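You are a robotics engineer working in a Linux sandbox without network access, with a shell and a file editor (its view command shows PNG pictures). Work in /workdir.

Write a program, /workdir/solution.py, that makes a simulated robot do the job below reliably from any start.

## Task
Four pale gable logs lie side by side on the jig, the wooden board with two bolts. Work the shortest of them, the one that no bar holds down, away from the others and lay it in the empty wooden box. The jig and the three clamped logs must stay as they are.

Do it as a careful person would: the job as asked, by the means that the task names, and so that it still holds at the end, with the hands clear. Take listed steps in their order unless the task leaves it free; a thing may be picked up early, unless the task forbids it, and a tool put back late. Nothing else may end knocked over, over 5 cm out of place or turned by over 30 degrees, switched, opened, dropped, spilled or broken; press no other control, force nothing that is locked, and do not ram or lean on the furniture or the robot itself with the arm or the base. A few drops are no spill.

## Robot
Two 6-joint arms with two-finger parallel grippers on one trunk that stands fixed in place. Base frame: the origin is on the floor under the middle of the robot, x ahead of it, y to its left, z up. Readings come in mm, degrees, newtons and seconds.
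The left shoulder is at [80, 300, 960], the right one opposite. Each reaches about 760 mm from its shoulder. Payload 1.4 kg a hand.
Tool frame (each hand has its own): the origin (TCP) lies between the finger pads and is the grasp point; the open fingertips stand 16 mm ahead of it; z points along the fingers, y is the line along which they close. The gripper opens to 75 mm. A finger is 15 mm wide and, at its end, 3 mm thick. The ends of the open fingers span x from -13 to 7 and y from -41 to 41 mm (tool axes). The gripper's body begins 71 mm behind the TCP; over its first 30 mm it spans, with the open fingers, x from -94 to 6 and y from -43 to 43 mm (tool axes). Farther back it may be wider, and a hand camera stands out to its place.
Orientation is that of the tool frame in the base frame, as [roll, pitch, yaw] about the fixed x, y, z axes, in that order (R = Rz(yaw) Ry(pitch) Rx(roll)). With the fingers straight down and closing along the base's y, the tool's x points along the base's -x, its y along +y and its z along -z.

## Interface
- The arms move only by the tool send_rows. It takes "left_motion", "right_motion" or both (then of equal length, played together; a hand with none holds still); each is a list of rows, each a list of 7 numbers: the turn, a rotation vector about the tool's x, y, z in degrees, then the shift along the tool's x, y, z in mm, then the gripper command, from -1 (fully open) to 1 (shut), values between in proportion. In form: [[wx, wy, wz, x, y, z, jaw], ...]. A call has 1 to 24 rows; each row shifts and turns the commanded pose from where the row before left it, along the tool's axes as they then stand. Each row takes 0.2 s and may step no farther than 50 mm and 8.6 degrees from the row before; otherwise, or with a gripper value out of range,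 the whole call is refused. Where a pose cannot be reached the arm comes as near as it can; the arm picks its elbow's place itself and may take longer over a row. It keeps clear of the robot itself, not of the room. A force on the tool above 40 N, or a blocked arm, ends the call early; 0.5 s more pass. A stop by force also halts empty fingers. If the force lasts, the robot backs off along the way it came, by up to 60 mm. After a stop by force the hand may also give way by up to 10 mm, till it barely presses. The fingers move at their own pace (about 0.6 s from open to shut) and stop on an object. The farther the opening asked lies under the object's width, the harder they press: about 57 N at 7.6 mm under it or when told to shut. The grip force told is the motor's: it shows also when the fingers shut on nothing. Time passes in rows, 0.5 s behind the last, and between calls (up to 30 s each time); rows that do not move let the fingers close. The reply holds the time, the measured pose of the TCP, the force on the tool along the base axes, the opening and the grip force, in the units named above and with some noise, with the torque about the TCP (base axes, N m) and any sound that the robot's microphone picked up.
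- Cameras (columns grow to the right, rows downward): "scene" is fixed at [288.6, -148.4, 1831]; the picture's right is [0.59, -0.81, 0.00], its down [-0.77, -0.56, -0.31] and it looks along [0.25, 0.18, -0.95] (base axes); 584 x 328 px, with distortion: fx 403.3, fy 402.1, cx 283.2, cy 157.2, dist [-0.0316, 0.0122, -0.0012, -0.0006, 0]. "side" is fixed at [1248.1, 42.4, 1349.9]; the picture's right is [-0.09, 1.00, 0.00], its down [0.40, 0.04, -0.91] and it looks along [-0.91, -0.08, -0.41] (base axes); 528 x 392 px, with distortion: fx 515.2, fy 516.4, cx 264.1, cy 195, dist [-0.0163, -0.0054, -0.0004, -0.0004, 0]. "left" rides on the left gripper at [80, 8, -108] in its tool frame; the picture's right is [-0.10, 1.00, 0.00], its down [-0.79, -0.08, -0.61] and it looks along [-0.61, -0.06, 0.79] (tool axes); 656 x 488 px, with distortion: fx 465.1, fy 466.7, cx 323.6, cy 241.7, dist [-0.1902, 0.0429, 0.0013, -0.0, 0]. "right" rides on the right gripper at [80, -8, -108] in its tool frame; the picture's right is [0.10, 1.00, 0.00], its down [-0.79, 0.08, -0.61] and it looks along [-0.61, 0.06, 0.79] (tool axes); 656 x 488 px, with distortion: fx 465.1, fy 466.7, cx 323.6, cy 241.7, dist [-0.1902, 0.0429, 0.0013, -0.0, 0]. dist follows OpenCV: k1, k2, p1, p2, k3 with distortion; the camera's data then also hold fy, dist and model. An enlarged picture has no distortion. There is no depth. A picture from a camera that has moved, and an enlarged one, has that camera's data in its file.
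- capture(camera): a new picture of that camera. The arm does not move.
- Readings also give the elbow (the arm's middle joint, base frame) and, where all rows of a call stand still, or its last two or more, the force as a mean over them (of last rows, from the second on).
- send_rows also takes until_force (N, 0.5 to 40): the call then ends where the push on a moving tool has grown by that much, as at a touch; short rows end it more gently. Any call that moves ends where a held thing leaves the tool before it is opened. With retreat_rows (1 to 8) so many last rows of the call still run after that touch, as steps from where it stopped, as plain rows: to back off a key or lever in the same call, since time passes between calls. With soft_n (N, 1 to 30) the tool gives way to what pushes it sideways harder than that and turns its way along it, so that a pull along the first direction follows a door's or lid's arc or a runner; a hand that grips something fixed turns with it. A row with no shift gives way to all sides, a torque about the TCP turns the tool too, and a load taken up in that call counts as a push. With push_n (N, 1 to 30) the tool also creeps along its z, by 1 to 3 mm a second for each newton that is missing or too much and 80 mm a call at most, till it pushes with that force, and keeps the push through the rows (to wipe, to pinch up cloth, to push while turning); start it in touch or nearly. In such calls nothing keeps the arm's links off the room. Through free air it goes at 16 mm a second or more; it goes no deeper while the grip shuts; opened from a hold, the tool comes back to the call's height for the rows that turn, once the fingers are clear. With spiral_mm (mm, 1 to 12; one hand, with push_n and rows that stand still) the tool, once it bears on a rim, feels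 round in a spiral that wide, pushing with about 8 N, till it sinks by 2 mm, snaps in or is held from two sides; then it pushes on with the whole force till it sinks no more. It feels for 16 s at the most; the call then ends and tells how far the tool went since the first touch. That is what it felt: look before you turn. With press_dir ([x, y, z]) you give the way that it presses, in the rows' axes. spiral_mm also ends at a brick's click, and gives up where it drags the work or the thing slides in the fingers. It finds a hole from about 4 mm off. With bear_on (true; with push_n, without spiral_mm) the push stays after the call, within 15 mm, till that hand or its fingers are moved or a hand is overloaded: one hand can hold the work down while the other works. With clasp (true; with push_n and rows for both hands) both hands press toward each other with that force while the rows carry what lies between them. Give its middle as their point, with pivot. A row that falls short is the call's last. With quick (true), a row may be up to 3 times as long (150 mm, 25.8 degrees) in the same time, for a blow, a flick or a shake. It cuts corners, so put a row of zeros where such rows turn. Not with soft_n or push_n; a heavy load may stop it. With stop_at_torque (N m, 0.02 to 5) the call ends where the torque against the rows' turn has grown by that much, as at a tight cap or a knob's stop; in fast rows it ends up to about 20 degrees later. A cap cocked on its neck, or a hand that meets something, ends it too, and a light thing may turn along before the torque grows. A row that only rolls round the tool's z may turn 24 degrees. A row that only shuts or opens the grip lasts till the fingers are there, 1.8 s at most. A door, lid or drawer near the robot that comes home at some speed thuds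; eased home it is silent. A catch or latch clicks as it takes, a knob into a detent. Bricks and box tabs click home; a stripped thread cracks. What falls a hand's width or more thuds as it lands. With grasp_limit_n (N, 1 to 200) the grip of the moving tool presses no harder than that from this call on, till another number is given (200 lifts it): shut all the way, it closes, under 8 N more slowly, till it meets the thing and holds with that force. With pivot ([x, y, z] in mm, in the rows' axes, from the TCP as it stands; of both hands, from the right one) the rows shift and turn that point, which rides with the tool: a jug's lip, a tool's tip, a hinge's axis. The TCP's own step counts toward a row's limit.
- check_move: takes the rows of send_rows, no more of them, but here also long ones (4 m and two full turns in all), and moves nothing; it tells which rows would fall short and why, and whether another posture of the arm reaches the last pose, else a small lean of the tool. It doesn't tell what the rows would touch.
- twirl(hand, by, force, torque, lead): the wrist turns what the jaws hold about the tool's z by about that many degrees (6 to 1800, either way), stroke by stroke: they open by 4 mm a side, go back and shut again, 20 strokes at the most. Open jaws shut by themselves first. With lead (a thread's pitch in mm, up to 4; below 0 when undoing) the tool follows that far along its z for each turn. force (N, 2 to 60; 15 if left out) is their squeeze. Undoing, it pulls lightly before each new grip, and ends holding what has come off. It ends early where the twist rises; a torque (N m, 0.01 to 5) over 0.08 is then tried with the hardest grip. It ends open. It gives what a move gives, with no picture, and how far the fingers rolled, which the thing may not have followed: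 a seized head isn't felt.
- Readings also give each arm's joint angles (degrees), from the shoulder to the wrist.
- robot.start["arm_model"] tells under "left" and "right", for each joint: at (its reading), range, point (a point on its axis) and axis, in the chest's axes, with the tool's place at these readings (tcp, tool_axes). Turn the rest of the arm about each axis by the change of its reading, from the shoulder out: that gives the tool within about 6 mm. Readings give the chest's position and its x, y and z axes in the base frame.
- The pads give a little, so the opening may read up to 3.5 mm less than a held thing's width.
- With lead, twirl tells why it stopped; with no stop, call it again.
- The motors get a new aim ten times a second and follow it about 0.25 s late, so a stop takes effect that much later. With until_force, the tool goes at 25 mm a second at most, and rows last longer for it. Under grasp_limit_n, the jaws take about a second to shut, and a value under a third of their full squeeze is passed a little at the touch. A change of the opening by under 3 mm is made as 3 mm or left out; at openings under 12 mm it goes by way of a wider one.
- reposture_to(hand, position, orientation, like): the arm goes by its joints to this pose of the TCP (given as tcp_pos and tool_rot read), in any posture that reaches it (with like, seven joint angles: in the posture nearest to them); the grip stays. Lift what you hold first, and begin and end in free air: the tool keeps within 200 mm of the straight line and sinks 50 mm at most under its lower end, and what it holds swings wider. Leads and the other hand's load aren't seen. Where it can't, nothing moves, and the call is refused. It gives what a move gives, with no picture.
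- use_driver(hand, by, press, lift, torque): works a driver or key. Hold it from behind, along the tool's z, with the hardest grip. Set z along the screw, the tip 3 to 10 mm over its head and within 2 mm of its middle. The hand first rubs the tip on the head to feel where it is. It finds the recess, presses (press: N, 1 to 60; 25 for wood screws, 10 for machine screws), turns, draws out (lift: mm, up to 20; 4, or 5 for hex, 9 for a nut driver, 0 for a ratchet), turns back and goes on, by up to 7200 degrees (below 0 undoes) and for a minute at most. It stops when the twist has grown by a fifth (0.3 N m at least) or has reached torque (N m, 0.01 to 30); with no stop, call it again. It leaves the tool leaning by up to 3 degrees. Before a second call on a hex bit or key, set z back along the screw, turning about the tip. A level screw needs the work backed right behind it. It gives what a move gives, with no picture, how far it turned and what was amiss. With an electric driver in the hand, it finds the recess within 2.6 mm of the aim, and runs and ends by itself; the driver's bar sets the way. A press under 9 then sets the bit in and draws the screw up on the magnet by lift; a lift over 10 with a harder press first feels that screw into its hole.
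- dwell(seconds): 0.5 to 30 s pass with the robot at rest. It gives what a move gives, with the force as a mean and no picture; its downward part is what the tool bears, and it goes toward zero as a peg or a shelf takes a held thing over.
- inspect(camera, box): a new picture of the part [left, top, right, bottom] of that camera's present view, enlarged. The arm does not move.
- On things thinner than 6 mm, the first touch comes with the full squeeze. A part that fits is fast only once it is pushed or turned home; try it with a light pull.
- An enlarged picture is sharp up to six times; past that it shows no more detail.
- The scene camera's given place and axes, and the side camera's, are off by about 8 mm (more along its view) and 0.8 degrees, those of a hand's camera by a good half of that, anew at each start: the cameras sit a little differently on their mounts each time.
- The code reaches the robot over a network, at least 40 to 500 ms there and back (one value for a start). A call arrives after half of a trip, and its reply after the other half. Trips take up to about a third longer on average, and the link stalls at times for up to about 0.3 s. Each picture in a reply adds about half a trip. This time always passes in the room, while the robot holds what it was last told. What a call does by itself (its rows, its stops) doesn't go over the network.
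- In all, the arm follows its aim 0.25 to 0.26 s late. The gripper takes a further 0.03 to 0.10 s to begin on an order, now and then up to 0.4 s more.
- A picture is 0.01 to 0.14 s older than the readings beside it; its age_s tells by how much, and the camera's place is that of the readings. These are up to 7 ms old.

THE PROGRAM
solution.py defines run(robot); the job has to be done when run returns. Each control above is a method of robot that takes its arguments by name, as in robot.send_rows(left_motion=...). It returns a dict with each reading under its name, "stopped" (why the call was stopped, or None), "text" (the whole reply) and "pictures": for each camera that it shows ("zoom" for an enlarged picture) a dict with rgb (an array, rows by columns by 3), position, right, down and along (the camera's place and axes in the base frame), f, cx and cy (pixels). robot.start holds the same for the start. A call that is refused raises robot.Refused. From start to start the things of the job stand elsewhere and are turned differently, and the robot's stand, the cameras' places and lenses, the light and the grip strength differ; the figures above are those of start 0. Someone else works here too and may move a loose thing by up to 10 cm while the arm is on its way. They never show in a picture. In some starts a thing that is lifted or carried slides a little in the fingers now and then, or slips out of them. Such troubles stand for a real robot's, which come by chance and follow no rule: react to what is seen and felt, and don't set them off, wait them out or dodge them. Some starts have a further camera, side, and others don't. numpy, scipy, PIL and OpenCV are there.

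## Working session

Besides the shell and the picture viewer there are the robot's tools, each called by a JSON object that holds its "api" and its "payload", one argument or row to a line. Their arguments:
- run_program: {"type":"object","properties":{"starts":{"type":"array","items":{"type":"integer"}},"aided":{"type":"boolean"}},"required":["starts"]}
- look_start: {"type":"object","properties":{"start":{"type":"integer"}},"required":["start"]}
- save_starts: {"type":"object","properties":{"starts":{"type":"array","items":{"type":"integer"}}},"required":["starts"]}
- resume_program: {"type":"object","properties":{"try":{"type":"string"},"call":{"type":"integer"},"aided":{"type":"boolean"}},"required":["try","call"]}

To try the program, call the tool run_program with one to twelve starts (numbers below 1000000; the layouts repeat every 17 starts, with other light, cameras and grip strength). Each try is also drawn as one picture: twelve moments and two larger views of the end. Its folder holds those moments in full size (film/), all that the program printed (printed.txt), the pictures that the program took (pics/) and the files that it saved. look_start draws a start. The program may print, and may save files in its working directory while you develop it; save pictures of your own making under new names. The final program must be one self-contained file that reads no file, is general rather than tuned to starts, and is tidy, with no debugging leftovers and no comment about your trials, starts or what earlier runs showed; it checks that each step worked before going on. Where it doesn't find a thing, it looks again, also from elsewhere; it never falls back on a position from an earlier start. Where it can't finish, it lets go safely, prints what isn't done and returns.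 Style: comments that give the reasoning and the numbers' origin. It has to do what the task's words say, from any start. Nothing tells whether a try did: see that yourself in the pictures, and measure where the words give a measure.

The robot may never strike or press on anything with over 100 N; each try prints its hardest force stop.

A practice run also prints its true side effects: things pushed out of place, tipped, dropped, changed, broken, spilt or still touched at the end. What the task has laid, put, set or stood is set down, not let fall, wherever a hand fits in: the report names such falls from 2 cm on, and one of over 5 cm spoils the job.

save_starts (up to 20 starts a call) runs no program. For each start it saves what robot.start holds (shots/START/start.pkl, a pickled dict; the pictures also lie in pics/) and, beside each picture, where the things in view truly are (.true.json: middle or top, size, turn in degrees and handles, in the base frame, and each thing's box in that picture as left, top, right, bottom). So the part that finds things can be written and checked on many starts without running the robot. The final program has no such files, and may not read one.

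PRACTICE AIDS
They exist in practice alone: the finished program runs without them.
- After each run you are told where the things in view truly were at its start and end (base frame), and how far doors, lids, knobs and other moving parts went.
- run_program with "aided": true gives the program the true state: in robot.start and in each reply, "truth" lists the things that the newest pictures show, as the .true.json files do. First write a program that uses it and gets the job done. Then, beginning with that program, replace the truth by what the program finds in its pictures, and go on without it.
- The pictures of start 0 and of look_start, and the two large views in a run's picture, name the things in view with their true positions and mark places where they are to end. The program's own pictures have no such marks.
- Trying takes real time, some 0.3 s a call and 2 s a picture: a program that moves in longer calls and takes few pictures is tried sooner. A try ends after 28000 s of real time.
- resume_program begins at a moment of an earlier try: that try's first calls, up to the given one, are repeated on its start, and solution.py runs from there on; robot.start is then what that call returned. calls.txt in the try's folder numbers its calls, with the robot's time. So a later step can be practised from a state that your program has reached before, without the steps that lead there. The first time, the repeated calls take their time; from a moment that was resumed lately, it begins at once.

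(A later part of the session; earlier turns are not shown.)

```bash
cd /workdir && dev/build.sh && md5sum solution.py && cat src/10_head.py src/20_things.py src/30_vision.py
```

```text
1362 solution.py
e6f2e3cb8711203cbd0b733fa690f1c0  solution.py
"""Takes the shortest gable log from the jig and lays it in the wooden box.

The log lies flush against the clamped ones, so no finger fits beside it. Shut fingertips first
draw it out of the row along its length; then it is gripped across its sides and set down in
the box. Where one arm can't reach both, the log is laid on the bench for the other.

Jig, box and log are found by fitting their edges to the pictures. The arms' readings are
centimetres off, so on the way to each touch the hand's camera sights the things again. After
each step the program looks how things stand and plans from that, which also serves when the
log has been moved or has slipped.

Lengths are in mm and angles in degrees, in the base frame unless said otherwise.
"""
import collections
import itertools

import cv2
import numpy as np
from scipy.ndimage import map_coordinates
from scipy.spatial.transform import Rotation

UP = np.array([0.0, 0.0, 1.0])
RNG = np.random.default_rng(0)


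# --------------------------------------------------------------------------- poses
# A pose is a 4 x 4 matrix; most helpers also take stacks of them.

def turn(rotvec):
    v = np.asarray(rotvec, float)
    return Rotation.from_rotvec(v.reshape(-1, 3)).as_matrix().reshape(v.shape[:-1] + (3, 3))


def rotvec_of(R):
    return Rotation.from_matrix(R.reshape(-1, 3, 3)).as_rotvec().reshape(R.shape[:-1])


def pose(p=(0, 0, 0), R=np.eye(3)):
    p = np.asarray(p, float)
    T = np.zeros(np.broadcast_shapes(p.shape[:-1], R.shape[:-2]) + (4, 4))
    T[..., :3, :3], T[..., :3, 3], T[..., 3, 3] = R, p, 1
    return T


def about(axis, degrees):
    """Turn about axis 0, 1 or 2."""
    return turn(np.radians(degrees)[..., None] * np.eye(3)[axis])


def flat(p, yaw):
    return pose(p, about(2, yaw))


def inv(T):
    return np.linalg.inv(T)


def apply(T, points):
    """Points (n, 3) under a pose, or under each pose of a stack."""
    return np.asarray(points) @ np.swapaxes(T[..., :3, :3], -1, -2) + T[..., None, :3, 3]


def shifted(T, d):
    return pose(d) @ T


def yaw_of(T):
    return np.degrees(np.arctan2(T[..., 1, 0], T[..., 0, 0]))


def distance(A, B):
    return np.linalg.norm(A[..., :3, 3] - B[..., :3, 3], axis=-1)


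def between(A, B, step, degrees):
    """Poses on the straight way from A (left out) to B, at most a step and so many degrees apart."""
    w = rotvec_of(B[:3, :3] @ A[:3, :3].T)
    count = int(max(distance(A, B) / step, np.degrees(np.linalg.norm(w)) / degrees)) + 1
    part = np.arange(1, count + 1)[:, None] / count
    return pose(A[:3, 3] + part * (B - A)[:3, 3], turn(part * w) @ A[:3, :3])


def pointing(heading, lean):
    """Tool axes with the fingers down, leaning toward the heading and closing across it."""
    return about(2, heading) @ about(1, 180 - np.asarray(lean))


def grid(*axes):
    return np.stack([a.ravel() for a in np.meshgrid(*axes, indexing="ij")], -1)


# --------------------------------------------------------------------------- the things
CORNERS = grid([-1, 1], [-1, 1], [-1, 1])
EDGES = np.array([(a, b) for a, b in itertools.combinations(CORNERS, 2) if np.sum(a != b) == 1])


def along_edges(edges, step):
    """Points a step apart on the edges, and the direction of the edge at each."""
    at, along = [], []
    for a, b in edges:
        length = np.linalg.norm(b - a)
        steps = np.arange(1.0, length - 0.9, step)
        at.append(a + steps[:, None] * (b - a) / length)
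        along.append(np.tile((b - a) / length, (len(steps), 1)))
    return np.concatenate(at), np.concatenate(along)


class Shape:
    """A thing made of blocks (pose, size). Its edges are those of the blocks in outline.
    It differs from its surroundings in being brighter, and by its tint warmer or paler."""

    def __init__(self, blocks, outline=None, tint=1.5):
        self.tint = tint
        self.into = inv(np.array([T for T, _ in blocks]))
        self.half = np.array([size for _, size in blocks], float)[:, None] / 2
        self.size = blocks[0][1]
        upper = EDGES[(EDGES[..., 2] > 0).all(1)]
        self.edges = np.concatenate([apply(T, (EDGES if size[2] else upper) * size / 2)
                                     for T, size in outline or blocks])
        # The upper edges show from any camera above, so one set of them serves a whole search.
        self.upper = np.concatenate([apply(T, upper * size / 2) for T, size in outline or blocks])
        at, along = along_edges(self.upper, 1)
        shows = np.nonzero(~self.hides(np.eye(4), 1000 * UP, at))[0]
        chosen = shows[np.linspace(0, len(shows) - 1, 48).astype(int)]
        self.top = at[chosen], along[chosen]
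        # Points well inside the first block, and points just beside it, for comparing colours.
        T, size = (outline or blocks)[0]
        self.inside = apply(T, grid([-0.3, 0, 0.3], [-0.22, 0.22], [0.5]) * size)
        self.beside = apply(T, np.delete(grid([-1, 0, 1], [-1, 0, 1], [0]), 4, 0) * (size / 2 + 14))

    def gap(self, T, points, sideways=False):
        """Distance of the points from the thing standing at T; negative inside it.
        Sideways, a block whose top lies lower than the point does not count."""
        least = np.inf
        for into, half in zip(self.into @ inv(T), self.half):
            local = into[:3, :3] @ points.reshape(-1, 3).T + into[:3, 3:]
            d = np.abs(local) - half.T
            d = np.sqrt((np.maximum(d, 0) ** 2).sum(0)) + np.minimum(d.max(0), 0)
            least = np.minimum(least, np.where(sideways & (local[2] > half[0, 2]), np.inf, d))
        return least.reshape(points.shape[:-1])

    def cast(self, T, starts, ends, shrink=0.0):
        """At what part of its length each ray first meets the thing (slab test on each block)."""
        into = self.into @ inv(T)
        start = apply(into, starts)
        ray = apply(into, ends) - start + 1e-9
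        a, b = (shrink - self.half - start) / ray, (self.half - shrink - start) / ray
        enter, leave = np.minimum(a, b).max(-1), np.maximum(a, b).min(-1)
        return np.where((enter < leave) & (leave > 0), enter, np.inf).min(0)

    def hides(self, T, eye, points):
        """Which points lie behind the thing. Shrunk a little, a block leaves its own edges in sight."""
        return self.cast(T, [eye], points, 0.3) < 1


class Group:
    """Several things as one, in the axes of a pose T, with the members of a Shape that fit() needs."""

    def __init__(self, things, T):
        self.things = [(shape, inv(T) @ where) for shape, where in things]
        self.edges = np.concatenate([apply(where, shape.edges) for shape, where in self.things])

    def hides(self, T, eye, points):
        return np.any([shape.hides(T @ where, eye, points) for shape, where in self.things], axis=0)


def block(x, y, z, yaw, *size):
    return flat([x, y, z], yaw), np.array(size, float)


# The sizes below (mm) are those of the parts themselves, measured by fitting blocks to enlarged
# pictures of them. Where the parts stand is found anew each time.
BENCH_Z = 870.0

# The loose log, along its x: on its broad side, and on its narrow side as a fall may leave it.
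LOGS = [Shape([block(0, 0, 0, 0, 106.7, *section)], tint=-1.0) for section in ((18.8, 14), (14, 18.8))]

# The jig, from the middle of the board's top; x runs across the board, away from the loose log.
JIG_PARTS = [
    block(-65.7, -49.2, 7, -59.8, 177, 19.3, 14),   # the three clamped logs
    block(-48.8, -39.4, 7, -59.8, 248, 19.4, 14),
    block(-32.0, -29.4, 7, -59.8, 318, 19.5, 14),
    block(-7.7, -32.7, 20.2, -32.7, 171, 27, 12.2),  # hold-down bar
    block(49.5, -69.4, 7, -120.3, 70, 24, 14),       # heel blocks
    block(-3.6, -159.2, 7, -60, 36, 21, 14),
]
JIG_BOLTS = [block(-5, -35, 38, 0, 20, 26, 32), block(-16.7, -134, 27, 0, 6, 6, 54)]
# Of the board only the upper edges show clearly, so its outline has no thickness.
JIG = Shape([block(0.7, 0, -4.5, -0.3, 185, 356, 9)] + JIG_PARTS + JIG_BOLTS,
            [block(0.7, 0, 0, -0.3, 185, 356, 0)] + JIG_PARTS)
JIG_REST = pose([0, 0, 16.4], about(1, -4.5))  # a runner under its far half tilts the board
LOG_IN_ROW = flat([-82.2, -58.8, 7], -59.8)    # the shortest log, flush beside the clamped ones

# The box, from the middle of its underside: walls of 7, a floor of 5.
BOX_INSIDE = np.array([225.5, 126.0])
BOX = Shape([block(0, 0, 2.5, 0, 240, 140, 5)]
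            + [block(s * 116.4, 0, 30, 0, 7.2, 140, 60) for s in (-1, 1)]
            + [block(0, s * 66.5, 30, 0, 240, 7, 60) for s in (-1, 1)],
            [block(0, 0, 30, 0, 240, 140, 60), block(0, 0, 32.5, 0, *BOX_INSIDE, 55)])


# --------------------------------------------------------------------------- seeing
BINS = 12  # edge directions, 15 degrees apart


def edge_kernel(angle):
    """Answers 1 to a unit step whose normal has this angle; long, so that grain averages out."""
    y, x = np.mgrid[-9:10, -9:10].astype(np.float32)
    across, along = x * np.cos(angle) + y * np.sin(angle), y * np.cos(angle) - x * np.sin(angle)
    k = across * np.exp(-across ** 2 / 2 - along ** 2 / (2 * 3.2 ** 2))
    return (2 * k / np.abs(k).sum()).astype(np.float32)


KERNELS = [edge_kernel(np.pi * b / BINS) for b in range(BINS)]


class Photo:
    """A picture without distortion, its camera, and the straight edges found in it."""

    def __init__(self, picture):
        rgb = picture["rgb"]
        self.size = np.array(rgb.shape[1::-1])
        self.f, self.centre = picture["f"], np.array([picture["cx"], picture["cy"]])
        axes = np.array([picture[k] for k in ("right", "down", "along")]).T
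        self.camera = pose(picture["position"], Rotation.from_matrix(axes).as_matrix())
        self.blind = np.ones(rgb.shape[:2], bool)
        self.blind[3:-3, 3:-3] = False
        if picture.get("dist") is not None:
            def matrix(fy):
                return np.array([[self.f, 0, self.centre[0]], [0, fy, self.centre[1]], [0, 0, 1]])
            maps = cv2.initUndistortRectifyMap(matrix(picture.get("fy", self.f)), np.array(picture["dist"]),
                                               None, matrix(self.f), tuple(self.size), cv2.CV_32FC1)
            rgb = cv2.remap(rgb, *maps, cv2.INTER_CUBIC, borderMode=cv2.BORDER_REPLICATE)
        self.rgb = rgb
        # Logarithms make an edge as strong in a shadow as in the light; the 20 tames dark grain.
        lifted = rgb.astype(np.float32) + 20
        self.light = np.log(lifted.mean(2))
        self.warmth = np.log(lifted[..., 0] / lifted[..., 2])
        self.smooth = [cv2.GaussianBlur(image, (0, 0), 1) for image in (self.light, self.warmth)]
        self.find_edges()

    def find_edges(self):
        answers = np.array([np.hypot(cv2.filter2D(self.light, -1, k), cv2.filter2D(self.warmth, -1, k))
                            for k in KERNELS])
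        best, strength = answers.argmax(0), answers.max(0)
        # Texture answers to every direction, a straight edge to one only.
        texture = cv2.GaussianBlur(np.sort(answers, 0)[2], (0, 0), 6)
        trust = strength ** 2 / (strength ** 2 + (4 * texture) ** 2 + 0.02 ** 2)
        trust = 2 * trust - 1
        y, x = np.nonzero(trust > 0.25)
        b = best[y, x]
        before, here, after = (answers[(b + d) % BINS, y, x] for d in (-1, 0, 1))
        angle = (b + (after - before) / (4 * here - 2 * before - 2 * after + 1e-9)) * np.pi / BINS
        at, normal = np.c_[x, y], np.c_[np.cos(angle), np.sin(angle)]
        before, after = (self.read(strength, at + d * normal) for d in (-1, 1))
        crest = (here >= before) & (here > after)
        offset = (after - before) / (4 * here - 2 * before - 2 * after + 1e-9)
        # A first point that counts for nothing stands in where a picture has no edge of some direction.
        self.edge_at = np.r_[[[-99, -99]], (at + offset[:, None] * normal)[crest]].astype(np.float32)
        self.edge_angle, self.edge_trust = np.r_[0, angle[crest]], np.r_[0, trust[y, x][crest]]
        self.index_edges(self.edge_trust > 0)

    def index_edges(self, use):
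        """For each direction and pixel, note the nearest edge point of about that direction."""
        w, h = self.size
        self.nearest = np.zeros((BINS, h, w), np.int32)
        x, y = np.clip(np.rint(self.edge_at), 0, self.size - 1).astype(int).T
        for b in range(BINS):
            off = (self.edge_angle * BINS / np.pi - b + BINS / 2) % BINS - BINS / 2
            ids = np.nonzero(use & (np.abs(off) < 1.0))[0]
            empty = np.ones((h, w), np.uint8)
            empty[y[ids], x[ids]] = 0
            _, labels = cv2.distanceTransformWithLabels(empty, cv2.DIST_L2, 5, labelType=cv2.DIST_LABEL_PIXEL)
            table = np.zeros(labels.max() + 1, np.int32)
            table[labels[y[ids], x[ids]]] = ids
            self.nearest[b] = table[labels]

    def disregard(self, things):
        """Drops the edges that these things account for, so that they can't pass for another's."""
        cover = np.zeros(self.blind.shape, np.uint8)
        for shape, T in things:
            at, _ = self.samples(shape, T, [t for t in things if t[0] is not shape], 10000, 1.0)
            cover[self.cells(self.project(apply(T, at)))] = 1
        cover = cv2.dilate(cover, cv2.getStructuringElement(cv2.MORPH_ELLIPSE, (5, 5))) > 0
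        self.index_edges(~cover[self.cells(self.edge_at)] & (self.edge_trust > 0))
        self.blind |= cover

    @staticmethod
    def read(image, at):
        return map_coordinates(image, [at[..., 1], at[..., 0]], order=1, mode="nearest")

    def pixels(self, local):
        return self.centre.astype(local.dtype) + self.f * local[..., :2] / np.maximum(local[..., 2:], 5)

    def project(self, points):
        return self.pixels(apply(inv(self.camera), points))

    def cells(self, at):
        x = np.clip(at[..., 0] + 0.5, 0, self.size[0] - 1).astype(np.int32)
        y = np.clip(at[..., 1] + 0.5, 0, self.size[1] - 1).astype(np.int32)
        return y, x

    def sees(self, points):
        return ~self.blind[self.cells(self.project(points))]

    def samples(self, shape, T, others=(), count=240, apart=3.0):
        """Points on the thing's edges in sight, evenly spread in the picture, and their directions."""
        at, along = along_edges(shape.edges, 0.5)
        world = apply(T, at)
        seen = self.sees(world) & (apply(inv(self.camera), world)[:, 2] > 20)
        for other, where in [(shape, T), *others]:
            seen &= ~other.hides(where, self.camera[:3, 3], world)
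        at, along = at[seen], along[seen]
        if not len(at):
            return at, along
        run = np.cumsum(np.linalg.norm(self.project(apply(T, at + 0.5 * along)) - self.project(world[seen]), axis=1))
        chosen = np.searchsorted(run, np.arange(0, run[-1], max(run[-1] / count, apart)))
        return at[chosen], along[chosen]

    def match(self, samples, poses):
        """For each pose and sample: its place in the camera's frame, the normal of its edge in
        the picture, the way to the nearest like edge, that edge's trust, and whether it shows."""
        M = (inv(self.camera) @ poses).astype(np.float32)
        at, along = (s.astype(np.float32) for s in samples)
        local = apply(M, at)
        here = self.pixels(local)
        ahead = self.pixels(apply(M, at + along)) - here
        angle = np.arctan2(ahead[..., 0], -ahead[..., 1])
        y, x = self.cells(here)
        ids = self.nearest[np.rint(angle * (BINS / np.pi)).astype(np.int32) % BINS, y, x]
        return local, angle, self.edge_at[ids] - here, self.edge_trust[ids], ~self.blind[y, x]

    def rate(self, samples, poses, tolerance):
        """The share of the samples that lie on an edge, for each pose. Samples that leave the
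        view count a third, about what chance gives."""
        shares = []
        for i in range(0, len(poses), 4000):
            _, _, miss, trust, shows = self.match(samples, poses[i:i + 4000])
            near = trust / (1 + ((miss[..., 0] ** 2 + miss[..., 1] ** 2) / tolerance ** 2) ** 2)
            shares.append(np.where(shows, near, 0.3).mean(1))
        return np.concatenate(shares)

    def tone(self, points, tint):
        cells = self.cells(self.project(points))
        return self.smooth[0][cells] + tint * self.smooth[1][cells]

    def contrast(self, shape, poses, allowance=0.0):
        """By how much the thing's middle outshines what lies around it, each less its allowance."""
        inside, beside = (self.tone(apply(poses, points), shape.tint) for points in (shape.inside, shape.beside))
        return np.sort(inside)[..., 1] - (beside - allowance).mean(-1)


def doubt(centre, *sources):
    """Covariance of a small turn about centre and a shift. Each source is a point, the standard
    deviations of turns about it (degrees) and those of shifts (mm), along the base axes."""
    total = 1e-10 * np.eye(6)
    for point, turns, shifts in sources:
        carry = np.eye(6)
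        carry[3:, :3] = np.cross(np.eye(3), centre - point).T
        total += carry @ np.diag(np.r_[np.radians(turns) * np.ones(3), shifts * np.ones(3)] ** 2) @ carry.T
    return total


def nudged(T, twists):
    return pose(T[:3, 3] + twists[..., 3:], turn(twists[..., :3]) @ T[:3, :3])


def pull(photo, samples, T, twists, weight, tolerances):
    """Gauss-Newton steps that draw each guess (a twist of T) onto the nearest edges."""
    for tolerance in tolerances:
        poses = nudged(T, twists)
        local, angle, miss, trust, shows = photo.match(samples, poses)
        nx, ny = np.cos(angle), np.sin(angle)
        depth = np.maximum(local[..., 2], 5)
        slope = np.stack([nx, ny, -(nx * local[..., 0] + ny * local[..., 1]) / depth], -1)
        slope = (slope * (photo.f / depth)[..., None]) @ photo.camera[:3, :3].T
        J = np.concatenate([np.cross(apply(poses, samples[0]) - poses[:, None, :3, 3], slope), slope], -1)
        w = shows * trust / (1 + (miss ** 2).sum(-1) / tolerance ** 2) ** 2 / (tolerance + 1.5) ** 2
        Jw = np.swapaxes(J * w[..., None], 1, 2)
        error = nx * miss[..., 0] + ny * miss[..., 1]
        twists = twists + np.linalg.solve(Jw @ J + weight, Jw @ error[..., None] - (twists @ weight)[..., None])[..., 0]
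    return twists


def fit(photo, shape, T, sources, others=(), tries=20000):
    """The pose near T at which the thing's edges lie best on the picture's, and the share that do."""
    spread = doubt(T[:3, 3], *sources)
    weight = np.linalg.inv(spread)
    few = photo.samples(shape, T, others, 90)
    if len(few[0]) < 12:
        return T, 0.0

    def best(samples, twists, tolerance, count):
        # A guess one standard deviation off must be 0.4 % better to win.
        merit = photo.rate(samples, nudged(T, twists), tolerance) - 0.004 * ((twists @ weight) * twists).sum(1)
        return twists[np.argsort(-merit)[:count]]

    twists = RNG.standard_normal((tries, 6)) @ np.linalg.cholesky(spread).T
    twists[0] = 0
    twists = best(few, twists, 8, 10 + tries // 80)
    twists = best(few, pull(photo, few, T, twists, weight, (12, 10, 8, 6, 5, 4, 3, 3, 2)), 2, 24)
    many = photo.samples(shape, nudged(T, twists[0]), others)
    if len(many[0]) < 12:
        return T, 0.0
    twists = best(many, pull(photo, many, T, twists, weight, (4, 3, 2, 2, 1.5, 1.5)), 1.5, 1)
    found = nudged(T, twists)
    return found[0], photo.rate(many, found, 2)[0]


def search(photo, shape, poses, tolerance, count, bonus=0.15):
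    """The likeliest few of many poses, each drawn onto the edges within its plane; best first.
    Standing out from the surroundings earns up to the bonus; it is small, since glare does so too."""
    def merit(T, tolerance):
        return photo.rate(shape.top, T, tolerance) + bonus * np.tanh(np.maximum(photo.contrast(shape, T), 0))

    poses = poses[photo.sees(apply(poses, shape.inside[[0, 1, -2, -1]])).sum(1) > 1]  # at least half in view
    if not len(poses):
        return []
    merits, found = merit(poses, tolerance), []
    for _ in range(4 * count):
        T = poses[merits.argmax()]
        merits[(distance(poses, T) < 20) & (poses[:, :3, 0] @ T[:3, 0] > 0.95)] = -1
        weight = np.linalg.inv(doubt(T[:3, 3], (T[:3, 3], [0.5, 0.5, 4], [8, 8, 6])))
        twist = pull(photo, shape.top, T, np.zeros((1, 6)), weight, tolerance * np.array([1, 1, 0.6, 0.6, 0.4]))
        found.append(nudged(T, twist[0]))
    found = np.array(found)
    found = found[np.argsort(-merit(found, 0.5 * tolerance))]
    return [T for i, T in enumerate(found) if not any(alike(T, other) for other in found[:i])][:count]


def alike(A, B):
    return distance(A, B) < 8 and A[:3, 0] @ B[:3, 0] > 0.99
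```

```bash
cd /workdir && cat src/35_hand.py src/40_arm.py src/50_bench.py
```

```text
# --------------------------------------------------------------------------- the hand's shape
# Outline of one finger as the hand's camera sees it (tool axes, y from the finger's inner face):
# down the far edge of the pad, round the tip and up the outer edge. Measured from pictures.
FINGER_OUTLINE = np.array([[-44.1, 1.5, -30.0], [-7.7, -0.4, 12.2], [4.9, 0.0, 15.3],
                           [7.2, 1.8, 12.2], [7.7, 6.4, -14.8], [8.0, 19.0, -45.7]])
TIP = np.array([4.5, 0.0, 15.5])  # the corner that is lowest when the hand leans outward


def both_fingers(points, width):
    return [(points + [0, width / 2, 0]) * [1, side, 1] for side in (-1, 1)]


class OpenFingers:
    """The open fingers' outline, with the members of a Shape that fit() needs."""

    def __init__(self, width):
        self.edges = np.array([pair for line in both_fingers(FINGER_OUTLINE, width)
                               for pair in zip(line, line[1:])])

    def hides(self, T, eye, points):
        return np.zeros(len(points), bool)


def mask_fingers(photo, tool, width):
    """Marks what the fingers and the gripper's body cover as blind."""
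    end = np.r_[FINGER_OUTLINE[1:5], [[-28, 0, -12], [8, 0, -15]]]
    root = np.r_[end[-3:], [[8, 25, -56], [8, 25, -66], [8, 0, -66], [-70, 0, -56], [-70, 25, -56]]]
    body = grid([10, -70], [-80, 80], [-60, -75])
    cover = np.zeros(photo.blind.shape, np.uint8)
    for part in [*both_fingers(end, width), *both_fingers(root, width), body]:
        cv2.fillConvexPoly(cover, cv2.convexHull(np.int32(photo.project(apply(tool, part)))), 1)
    photo.blind |= cv2.dilate(cover, np.ones((7, 7), np.uint8)) > 0


def fingertips(width):
    """The ends of the fingers, 4 mm up from the tips, where they pass beside a log."""
    return np.concatenate(both_fingers(grid([-8, 6], [0, 4.5], [11.0]), width))


def hand_points(width):
    """Points on the rest of the hand (tool axes): the fingers, which widen toward their roots,
    the body as the data sheet gives it, and the camera, a 24 mm cube on a stalk."""
    finger = [[x, y, z] for z, y, far in ((-8, 6, -25), (-22, 10, -37), (-34, 14, -48), (-46, 19, -60), (-58, 28, -70))
              for x in (far, 8)]
    middle = [[8, 0, z] for z in (-22, -34, -46)]
    body = grid([-98, -45, 10], [-45, -22, 0, 22, 45], [-60, -80, -100])
    camera = grid([74, 98], [-20, 0, 20], [-126, -102])
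    stalk = np.linspace([10, 0, -118], [62, 0, -112], 4)
    return np.concatenate([*both_fingers(np.array(finger), width), middle, body, camera, stalk])


# --------------------------------------------------------------------------- an arm
class Setback(Exception):
    """A step did not go as it should; the job takes stock and plans anew."""


# Measured by stepping the joints to and fro: friction holds each until its aim is this many
# degrees away (the shoulder more as the arm reaches out), which makes up to 9 mm at the tool.
SLACK = np.array([0.22, 0.3, 0.3, 0.35, 0.33, 0.28])
SHOULDER_SLACK = np.array([0, 0.55, 0, 0, 0, 0])
ELBOW_STRAIGHT, ELBOW_LEAST = 14.0, 33.0  # readings; near the straight elbow small steps go astray
# Measured with the hand's camera: when the elbow moves fast near there, the hand strays from its
# readings by up to 55 mm for 2 s. At 1.4 degrees a row it keeps to them even at the least bend.
# A row may turn the elbow by this much times the square of its bend, which is 0.8 degrees there.
ELBOW_PACE = 0.0022
FULL_OPENING = 75.0


class Arm:
    """Moves one arm between poses in the room, and knows how far its readings are off."""

    def __init__(self, robot, side):
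        self.robot, self.side = robot, side
        model = robot.start["arm_model"][side]
        chest = pose(robot.start["chest position"], np.array(robot.start["chest axes"]).T)
        ranges = np.array(model["range"], float)
        self.real = ranges[:, 1] > ranges[:, 0]  # the list holds a joint that this arm lacks
        self.low, self.high = (ranges[self.real] + [3, -3]).T
        self.low[2] = ELBOW_LEAST
        self.at = np.array(model["at"])[self.real]
        axes = np.array(model["axis"])[self.real] @ chest[:3, :3].T
        self.axes = axes / np.linalg.norm(axes, axis=1, keepdims=True)
        self.points = apply(chest, np.array(model["point"])[self.real])
        self.tool_at = chest @ pose(model["tcp"], Rotation.from_matrix(np.array(model["tool_axes"]).T).as_matrix())
        self.error = np.eye(4)  # true minus read position, and the turn from read to true axes
        self.jaw = -1.0
        self.given_mount = self.true_mount = None
        self.note(robot.start)
        self.aim, self.aim_joints = self.reading, self.joints  # what the arm was last told
        self.aim_known = True

    def note(self, reply):
        self.joints = np.array(reply[self.side + "_joint angles"])[self.real]
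        axes = Rotation.from_euler("xyz", reply[self.side + "_tool_rot"], degrees=True).as_matrix()
        self.reading = pose(reply[self.side + "_tcp_pos"], axes)
        self.width = reply[self.side + "_width"]

    @property
    def tool(self):
        """Where the tool is in the room, as well as that is known."""
        return pose(self.reading[:3, 3] + self.error[:3, 3], self.error[:3, :3] @ self.reading[:3, :3])

    @tool.setter
    def tool(self, T):
        self.error = pose(T[:3, 3] - self.reading[:3, 3], T[:3, :3] @ self.reading[:3, :3].T)

    def as_read(self, T):
        return pose(T[..., :3, 3] - self.error[:3, 3], self.error[:3, :3].T @ T[..., :3, :3])

    def forward(self, joints):
        """The tool's pose at these joint angles, and its Jacobian (turn above shift, per radian)."""
        T, axes, points = pose(np.zeros(joints.shape[:-1] + (3,))), [], []
        for axis, point, angle in zip(self.axes, self.points, np.radians(joints - self.at).T):
            axes.append(T[..., :3, :3] @ axis)
            points.append(T[..., :3, :3] @ point + T[..., :3, 3])
            R = turn(angle[..., None] * axis)
            T = T @ pose(point - R @ point, R)
        T = T @ self.tool_at
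        return T, np.stack([np.concatenate([a, np.cross(a, T[..., :3, 3] - p)], -1) for a, p in zip(axes, points)], -1)

    def solve(self, T, joints):
        """Joint angles within the limits that come nearest to T, and by how much they miss it
        (mm plus degrees). Where it is out of reach, the axes give way rather than the position."""
        weights = np.array([25, 25, 25, 1, 1, 1.0])
        for _ in range(9):
            now, J = self.forward(joints)
            miss = np.concatenate([rotvec_of(T[..., :3, :3] @ np.swapaxes(now[..., :3, :3], -1, -2)),
                                   T[..., :3, 3] - now[..., :3, 3]], -1)
            J = np.swapaxes(J, -1, -2) * weights
            urge = (J @ (weights * miss)[..., None])[..., 0]
            for _ in range(2):  # a joint that is driven against its limit drops out
                step = np.linalg.solve(J @ np.swapaxes(J, -1, -2) + 10 * np.eye(6), urge[..., None])[..., 0]
                free = ~(((joints <= self.low) & (step < 0)) | ((joints >= self.high) & (step > 0)))
                J, urge = J * free[..., None], urge * free
            step /= np.maximum(np.abs(step).max(-1, keepdims=True) / 0.6, 1)
            joints = np.clip(joints + np.degrees(step), self.low, self.high)
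        return joints, np.linalg.norm(miss[..., 3:], axis=-1) + np.degrees(np.linalg.norm(miss[..., :3], axis=-1))

    def strain(self, poses):
        """By how many degrees the tool's axes would have to give way 15 mm beyond and above each pose."""
        poses = shifted(poses, self.error[:3, 3] * [-1, -1, 0])
        out = (poses[:, :3, 3] - self.points[0]) * [1, 1, 0]
        beyond = shifted(poses, 15 * (out / np.linalg.norm(out, axis=1, keepdims=True) + UP))
        return self.solve(beyond, np.tile(self.at, (len(poses), 1)))[1]

    def send(self, aims, **options):
        """Sends the poses as rows, each a step from the one before."""
        steps = inv([self.aim, *aims[:-1]]) @ aims
        rows = [[*map(float, np.degrees(rotvec_of(S[:3, :3]))), *map(float, S[:3, 3]), self.jaw] for S in steps]
        for i in range(0, len(rows), 24):
            reply = self.robot.send_rows(**{self.side + "_motion": rows[i:i + 24]}, **options)
            self.note(reply)
            if reply["stopped"]:
                self.aim, self.aim_joints, self.aim_known = self.reading, self.joints, False
                raise Setback(f"the {self.side} arm was stopped: {reply['stopped']}")
        self.aim = aims[-1]

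    def renew_aim(self):
        """Rows are relative, and a stop leaves the arm's aim known to some millimetres only.
        Sending it to the very pose it has makes the aim exact again. For free air."""
        aim, angles = self.reading, np.zeros(len(self.real))
        angles[self.real] = self.joints
        self.note(self.robot.reposture_to(
            hand=self.side, position=aim[:3, 3].tolist(), like=angles.tolist(),
            orientation=Rotation.from_matrix(aim[:3, :3]).as_euler("xyz", degrees=True).tolist()))
        self.aim, self.aim_joints, self.aim_known = aim, angles[self.real], True

    def move(self, *targets, step=30.0):
        """Straight from target to target, a step per row (0.2 s) at most, each joint's aim leading by its slack."""
        joints, here, aims = self.joints, self.reading, [self.aim]
        lead = np.clip(self.aim_joints - joints, -2 * SLACK - SHOULDER_SLACK, 2 * SLACK + SHOULDER_SLACK)
        for target in map(self.as_read, targets):
            for T in between(here, target, step, 5.0):
                before, joints = joints, self.solve(T, joints)[0]
                way = np.sign(joints - before) * (np.abs(joints - before) > 0.08)
                slack = SLACK + SHOULDER_SLACK * abs(np.sin(np.radians(joints[1])))
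                lead = np.where((way != 0) & (way * lead < slack), way * slack, lead)
                bend = max(min(before[2], joints[2]), ELBOW_LEAST) - ELBOW_STRAIGHT
                rows = int(abs(joints[2] - before[2]) / (ELBOW_PACE * bend ** 2)) + 1
                course = np.clip(np.linspace(before, joints, rows + 1)[1:] + lead, self.low - 2, self.high + 2)
                for aim in self.forward(course)[0]:
                    aims.extend(between(aims[-1], aim, 48.0, 8.0))  # a row's limits
            here = target
        self.send(np.array(aims[1:]))
        self.aim_joints = course[-1]

    def settle(self, target, across, height, step=10.0):
        """Moves until the readings agree with the target within so many mm across and in height."""
        for tries_left in range(5, -1, -1):
            miss = (self.tool - target)[:3, 3]
            if np.hypot(*miss[:2]) < across and abs(miss[2]) < height or not tries_left:
                return miss
            self.move(target, step=step)

    def open_to(self, width, force=200.0):
        """Sets the opening (0 shuts); the row lasts until the fingers are there. The arm first
        stops pressing, or it would spring onto the bench when the fingers let go."""
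        joints = self.joints
        self.send(between(self.aim, self.reading, 8.0, 2.0))
        self.aim_joints, self.jaw = joints, float(1 - 2 * width / FULL_OPENING)
        self.send(np.array([self.aim] * 2), grasp_limit_n=force)

    def calibrate(self):
        """The camera sits some millimetres off its given place. The open fingers show how far."""
        photo = Photo(self.robot.capture(camera=self.side)["pictures"][self.side])
        photo.camera = self.given_mount = self.true_mount = inv(self.reading) @ photo.camera
        F, share = fit(photo, OpenFingers(self.width), np.eye(4), [(photo.camera[:3, 3], 0.45, 5.0)], tries=4000)
        if share > 0.4:
            self.true_mount = inv(F) @ self.given_mount
        return share > 0.4

    def photo(self):
        self.note(self.robot.dwell(seconds=1.0))  # the hand comes to rest later than its readings
        photo = Photo(self.robot.capture(camera=self.side)["pictures"][self.side])
        self.reading = photo.camera @ inv(self.given_mount)
        photo.camera = self.tool @ self.true_mount
        mask_fingers(photo, self.tool, self.width)
        return photo


# --------------------------------------------------------------------------- planning
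# Choices are rated by their margins. A margin of 10 is about what the hand may be off after a
# close look; 20 is ample.
SNUG = 3.0        # the fingers have room
TIGHT = -6.0      # a finger may brush a wall, and the soft arm give way; one on top of a log rates -7
HOPELESS = -10.0  # with less, the hand would strike something or fall short whichever way it is off
OPENING = 34.0    # leaves 7.5 mm on each side of the log
# The wrist can't point straight down this far out, so the hand leans along the log. Beyond
# 38 degrees its camera would come too near the bench.
LEANS = np.array([12, 19, 25, 30, 34, 38.0])
# The log weighs some 15 g, so it can be held off its middle where there is no other room. But it
# swings if it slips from such a grip, toward the bench's edge if held by its near end. So these
# grips (mm from the middle) must gain that much margin.
GRIPS_AT = np.array([-2, -22, 20, -36.0])
GRIP_COSTS = np.repeat([0, 9, 5, 15], len(LEANS))
# Beside a wall the hand may roll away from it, since a finger's outer face slopes by 19 degrees.
ROLLS = (15.0, -15.0)
ENDS = flat([0, 0, 0], np.array([0, 180]))  # either end of the log may be the far one
WAY_IN = np.array([0, 15, 30, 50, 70.0])  # distances from the log at which the hand's approach is checked
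# The first stroke brings the log's near end 40 mm past its neighbour's, which juts out by 35.
# The shorter ones serve where there is less room.
STROKES = (85.0, 50.0, 25.0)


def soft_min(*margins):
    """The least of the margins, smoothed so that widening any tight one pays."""
    return -4 * np.log(sum(np.exp(-np.clip(m, -60, 36) / 4) for m in margins))


def hand_at(tips, heading=0.0, roll=0.0):
    """For each lean, the tool's pose that has the fingertips at this point."""
    axes = about(2, np.asarray(heading)[..., None]) @ about(0, roll) @ pointing(0, LEANS)
    return pose(np.asarray(tips)[..., None, :] - axes @ TIP, axes)


def backed(T, mm):
    """The tool drawn back along its fingers; what they aim at stays in the camera's view."""
    return T @ pose(np.multiply.outer(mm, -UP))


def drawn_aside(logs, roll):
    """Where a rolled hand brings the log by swinging upright about a point just above the box's rim."""
    return logs @ pose([0, -70 * np.sin(np.radians(roll)), 0])


def level_poses(xs, ys, yaws, z=0.0):
    x, y, yaw = grid(xs, ys, yaws).T
    return flat(np.c_[x, y, np.full(len(x), z)], yaw)


def ring(radius):
    return radius * about(2, np.arange(0, 360, 30))[:, :, 0]


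class Bench:
    """Where the things stand, and what room that leaves for the hands."""

    def __init__(self):
        self.jig = self.box = self.log = None
        self.log_shape = LOGS[0]
        self.front = None  # a pose on the bench's front edge, with x running onto the bench
        self.overview = None

    def things(self, but=None):
        return [(shape, T) for shape, T in ((JIG, self.jig), (BOX, self.box)) if T is not None and shape is not but]

    def gap(self, points, sideways=False):
        return np.minimum.reduce([shape.gap(T, points, sideways) for shape, T in self.things()])

    def ground(self, points):
        """The height of whatever is uppermost at each point's x and y."""
        foot = points.reshape(-1, 3) * [1, 1, 0] + BENCH_Z * UP
        part = np.minimum.reduce([shape.cast(T, foot + 100 * UP, foot) for shape, T in self.things()])
        return (BENCH_Z + 100 * (1 - np.minimum(part, 1))).reshape(points.shape[:-1])

    def resting(self, shape, T, spare=0.0):
        """How the log comes to rest at T's place and yaw: with its middle as low as it can be.
        Each end counts as longer by the spare mm."""
        length, width, height = shape.size
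        level = flat(T[:3, 3] * [1, 1, 0], yaw_of(T))
        under = grid(np.arange(-60, 60.1, 1.5), [-0.3 * width, 0.3 * width], [0])
        pitch, roll = np.radians(grid(np.arange(-50, 50.1, 0.5), np.arange(-9, 9.1, 1.5))).T[..., None]
        beneath = np.abs(under[:, 0] - height / 2 * np.sin(pitch)) < length / 2 * np.cos(pitch) - 1 + spare
        rise = under[:, 0] * np.tan(pitch) + under[:, 1] * np.tan(roll) - height / 2 / np.cos(pitch)
        middles = np.where(beneath, self.ground(apply(level, under)) - rise, 0).max(1)
        best = np.argmin(middles + 0.5 * (np.abs(pitch) + np.abs(roll))[:, 0])
        return level @ pose(middles[best] * UP, turn([0, -pitch[best, 0], 0]) @ turn([roll[best, 0], 0, 0]))

    def ways_to_rest(self, shape, T):
        """The log may rest on an edge by a mere corner, which is finer than T is known. So where
        an end is within 7 mm of an edge, there is more than one way."""
        ways = [self.resting(shape, T, spare) for spare in (0, 7, -7)]
        return [way for i, way in enumerate(ways) if all(distance(way, other) > 2 for other in ways[:i])]

    def rest_near(self, shape, T):
        return min(self.ways_to_rest(shape, T), key=lambda way: distance(way, T))

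    def leaning_logs(self):
        """Poses of a log that stands in the box with its other end on the rim, 55 mm above the floor."""
        logs = level_poses(np.arange(-100, 101, 4), np.arange(-52, 53, 4), np.arange(0, 360, 6), 41)
        logs = logs @ pose(R=about(1, -34))
        beyond = (np.abs(apply(logs, grid([-50, 50], [0], [0]))[..., :2]) - BOX_INSIDE / 2).max(-1)
        return self.box @ logs[(beyond[:, 0] < 0) & (np.abs(beyond[:, 1] - 2) < 8)]

    def log_points(self, height=0.0):
        """The log's outline, at a height above its middle."""
        return grid(np.linspace(-0.5, 0.5, 9), [-0.5, 0.5], [0]) * self.log_shape.size + height * UP

    def log_gap(self, logs):
        return self.gap(apply(logs, self.log_points()), sideways=True).min(-1)

    def front_margin(self, logs):
        """The log lies safely with its middle 20 mm in from the edge, even if one end juts out a little."""
        inward = apply(inv(self.front) @ logs, self.log_points())[..., 0]
        return np.minimum(inward.mean(-1) - 20, inward.min(-1) + 25)

    def log_in_box(self):
        local = apply(inv(self.box) @ self.log, self.log_points())
        return (np.abs(local[:, :2]) < BOX_INSIDE / 2 + 3).all() and local[:, 2].max() < 30

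    def things_near(self, log):
        """The things with their distances from the log at this pose, nearest first."""
        points = apply(log, self.log_points())
        return sorted(((shape.gap(T, points).min(), shape, T) for shape, T in self.things()), key=lambda t: t[0])

    def grips(self, logs=np.eye(4), roll=0.0):
        """The tool's poses for gripping the log at these poses, the lower tip 1.5 mm above its
        underside. The lean counts from the vertical however the log is tilted."""
        height = 1.5 - self.log_shape.size[2] / 2 + OPENING / 2 * abs(np.sin(np.radians(roll)))
        tips = apply(logs, grid(GRIPS_AT, [0], [height]))
        return hand_at(tips, yaw_of(logs)[..., None], roll).reshape(logs.shape[:-2] + (-1, 4, 4))

    def ease(self, arm, tools, width=OPENING):
        """The margin that the hand has at each pose: to the things, the bench and the end of its reach."""
        margins = 26 - 2.5 * arm.strain(tools.reshape(-1, 4, 4)).reshape(tools.shape[:-2])
        near = margins > HOPELESS
        tips = apply(tools[near], fingertips(width))
        tips[..., 2] = np.minimum(tips, np.roll(tips, 4, 1))[..., 2]  # a rolled hand's upper tip must come down too
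        tips = self.gap(tips, sideways=True).min(-1)
        points = apply(tools[near], hand_points(width))
        # A turn of the hand that the camera misses counts for more the farther out a point is.
        doubts = 0.45 + np.linalg.norm(hand_points(width), axis=1) / 250
        rest = (np.minimum(self.gap(points), points[..., 2] - BENCH_Z) / doubts).min(-1)
        margins[near] = soft_min(margins[near], 2.2 * tips, rest)
        return margins

    def places_in_box(self):
        z = 5 + self.log_shape.size[2] / 2
        logs = self.box @ level_poses(np.arange(-84, 85, 12), np.arange(-36, 37, 9), np.arange(0, 360, 10), z)
        logs = logs[(np.abs(apply(inv(self.box) @ logs, self.log_points())[..., :2]) < BOX_INSIDE / 2 - 4).all((1, 2))]
        return logs, self.log_gap(logs)

    def places_on_bench(self):
        """Places where one hand could leave the log for the other: midway between the shoulders,
        clear of the things and the front edge, and where the overview shows bare bench."""
        z = BENCH_Z + self.log_shape.size[2] / 2
        logs = level_poses(np.arange(420, 660, 12), np.arange(-200, 201, 16), np.arange(-96, 97, 12), z)
        points = apply(logs, self.log_points())
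        margin = np.minimum(self.log_gap(logs), self.front_margin(logs))
        free = (margin > 4) & (self.ground(points).max(-1) < BENCH_Z + 1)
        looks = self.overview.tone(points[free], BOX.tint)
        # Wood lying there differs from the bench by 1 or more on this scale, shadows by a third.
        return logs[free], np.minimum(margin[free], 45 * (1.2 - np.ptp(looks, axis=-1)))

    def options(self, arm, grips, places):
        """The margin of laying the log at each place (rows) from each grip (columns)."""
        logs, margins = places
        return soft_min(self.ease(arm, logs[:, None] @ grips), margins[:, None])

    def picks(self, arm, logs, way_in=WAY_IN, roll=0.0):
        """The margins for gripping the log at these poses, the way in included: [pose, end, grip]."""
        logs = logs[:, None] @ ENDS
        margins = self.ease(arm, backed(self.grips(logs, roll)[..., None, :, :], way_in)).min(-1)
        return np.minimum(margins, self.ease(arm, self.grips(drawn_aside(logs, roll)))) if roll else margins

    def destinations(self, arm, other, grips, detour):
        """For each grip, the best place to lay the log, and its rating: in the box, or on the
        bench if the other arm, taking over from there, does better by more than the detour costs."""
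        in_box, on_bench = self.places_in_box(), self.places_on_bench()
        logs, rating = in_box[0], self.options(arm, grips, in_box)
        if rating.max() < 14 and len(on_bench[0]):
            onward = soft_min(self.picks(other, on_bench[0], WAY_IN[:1]),
                              self.options(other, self.grips(), in_box).max(0))
            laying = self.options(arm, grips, on_bench)
            relay = np.minimum(laying, (onward - GRIP_COSTS).max((1, 2))[:, None])
            relay += 0.1 * laying.clip(0, 20) - 2  # among equals, the easiest
            logs, rating = np.concatenate([logs, on_bench[0]]), np.concatenate([rating, relay - detour])
        return logs[rating.argmax(0)], rating.max(0)

    def plan_push(self, arms):
        """The arm, the log's pose with the end to push as the far one, the tool's pose in its axes,
        and the stroke; or None. The shut fingertips start behind that end, 3.5 mm above what the log lies
        on. Leaning over the log, the fingers meet it 7 mm before their tips would; 7 more keep them clear."""
        length, _, height = self.log_shape.size
        if abs(self.log[2, 0]) > 0.25:
            return None  # a leaning log can't be drawn along
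        for roll, stroke in itertools.product([0.0, *ROLLS], STROKES):
            starts = hand_at([length / 2 + 14, 0, 3.5 - height / 2], roll=roll)
            ways = (self.log @ ENDS)[:, None] @ pose(np.outer(np.linspace(0, stroke, 9), [-1, 0, 0]))
            ahead = self.gap(apply(ways, [[-length / 2, 0, height / 2 - 4]]), sideways=True).min((1, 2))
            room = np.minimum(3 * ahead, self.front_margin(ways[:, -1]) - 15)  # it may veer toward the edge
            tools = np.concatenate([ways[:, :, None] @ starts, ways[:, :1, None] @ backed(starts, WAY_IN[:, None])], 1)
            margins = np.array([soft_min(self.ease(arm, tools, 0).min(1), room[:, None]) for arm in arms])
            if margins.max() > 0:
                arm, end, lean = np.unravel_index(margins.argmax(), margins.shape)
                return arms[arm], ways[end, 0], starts[lean], stroke
        return None
```

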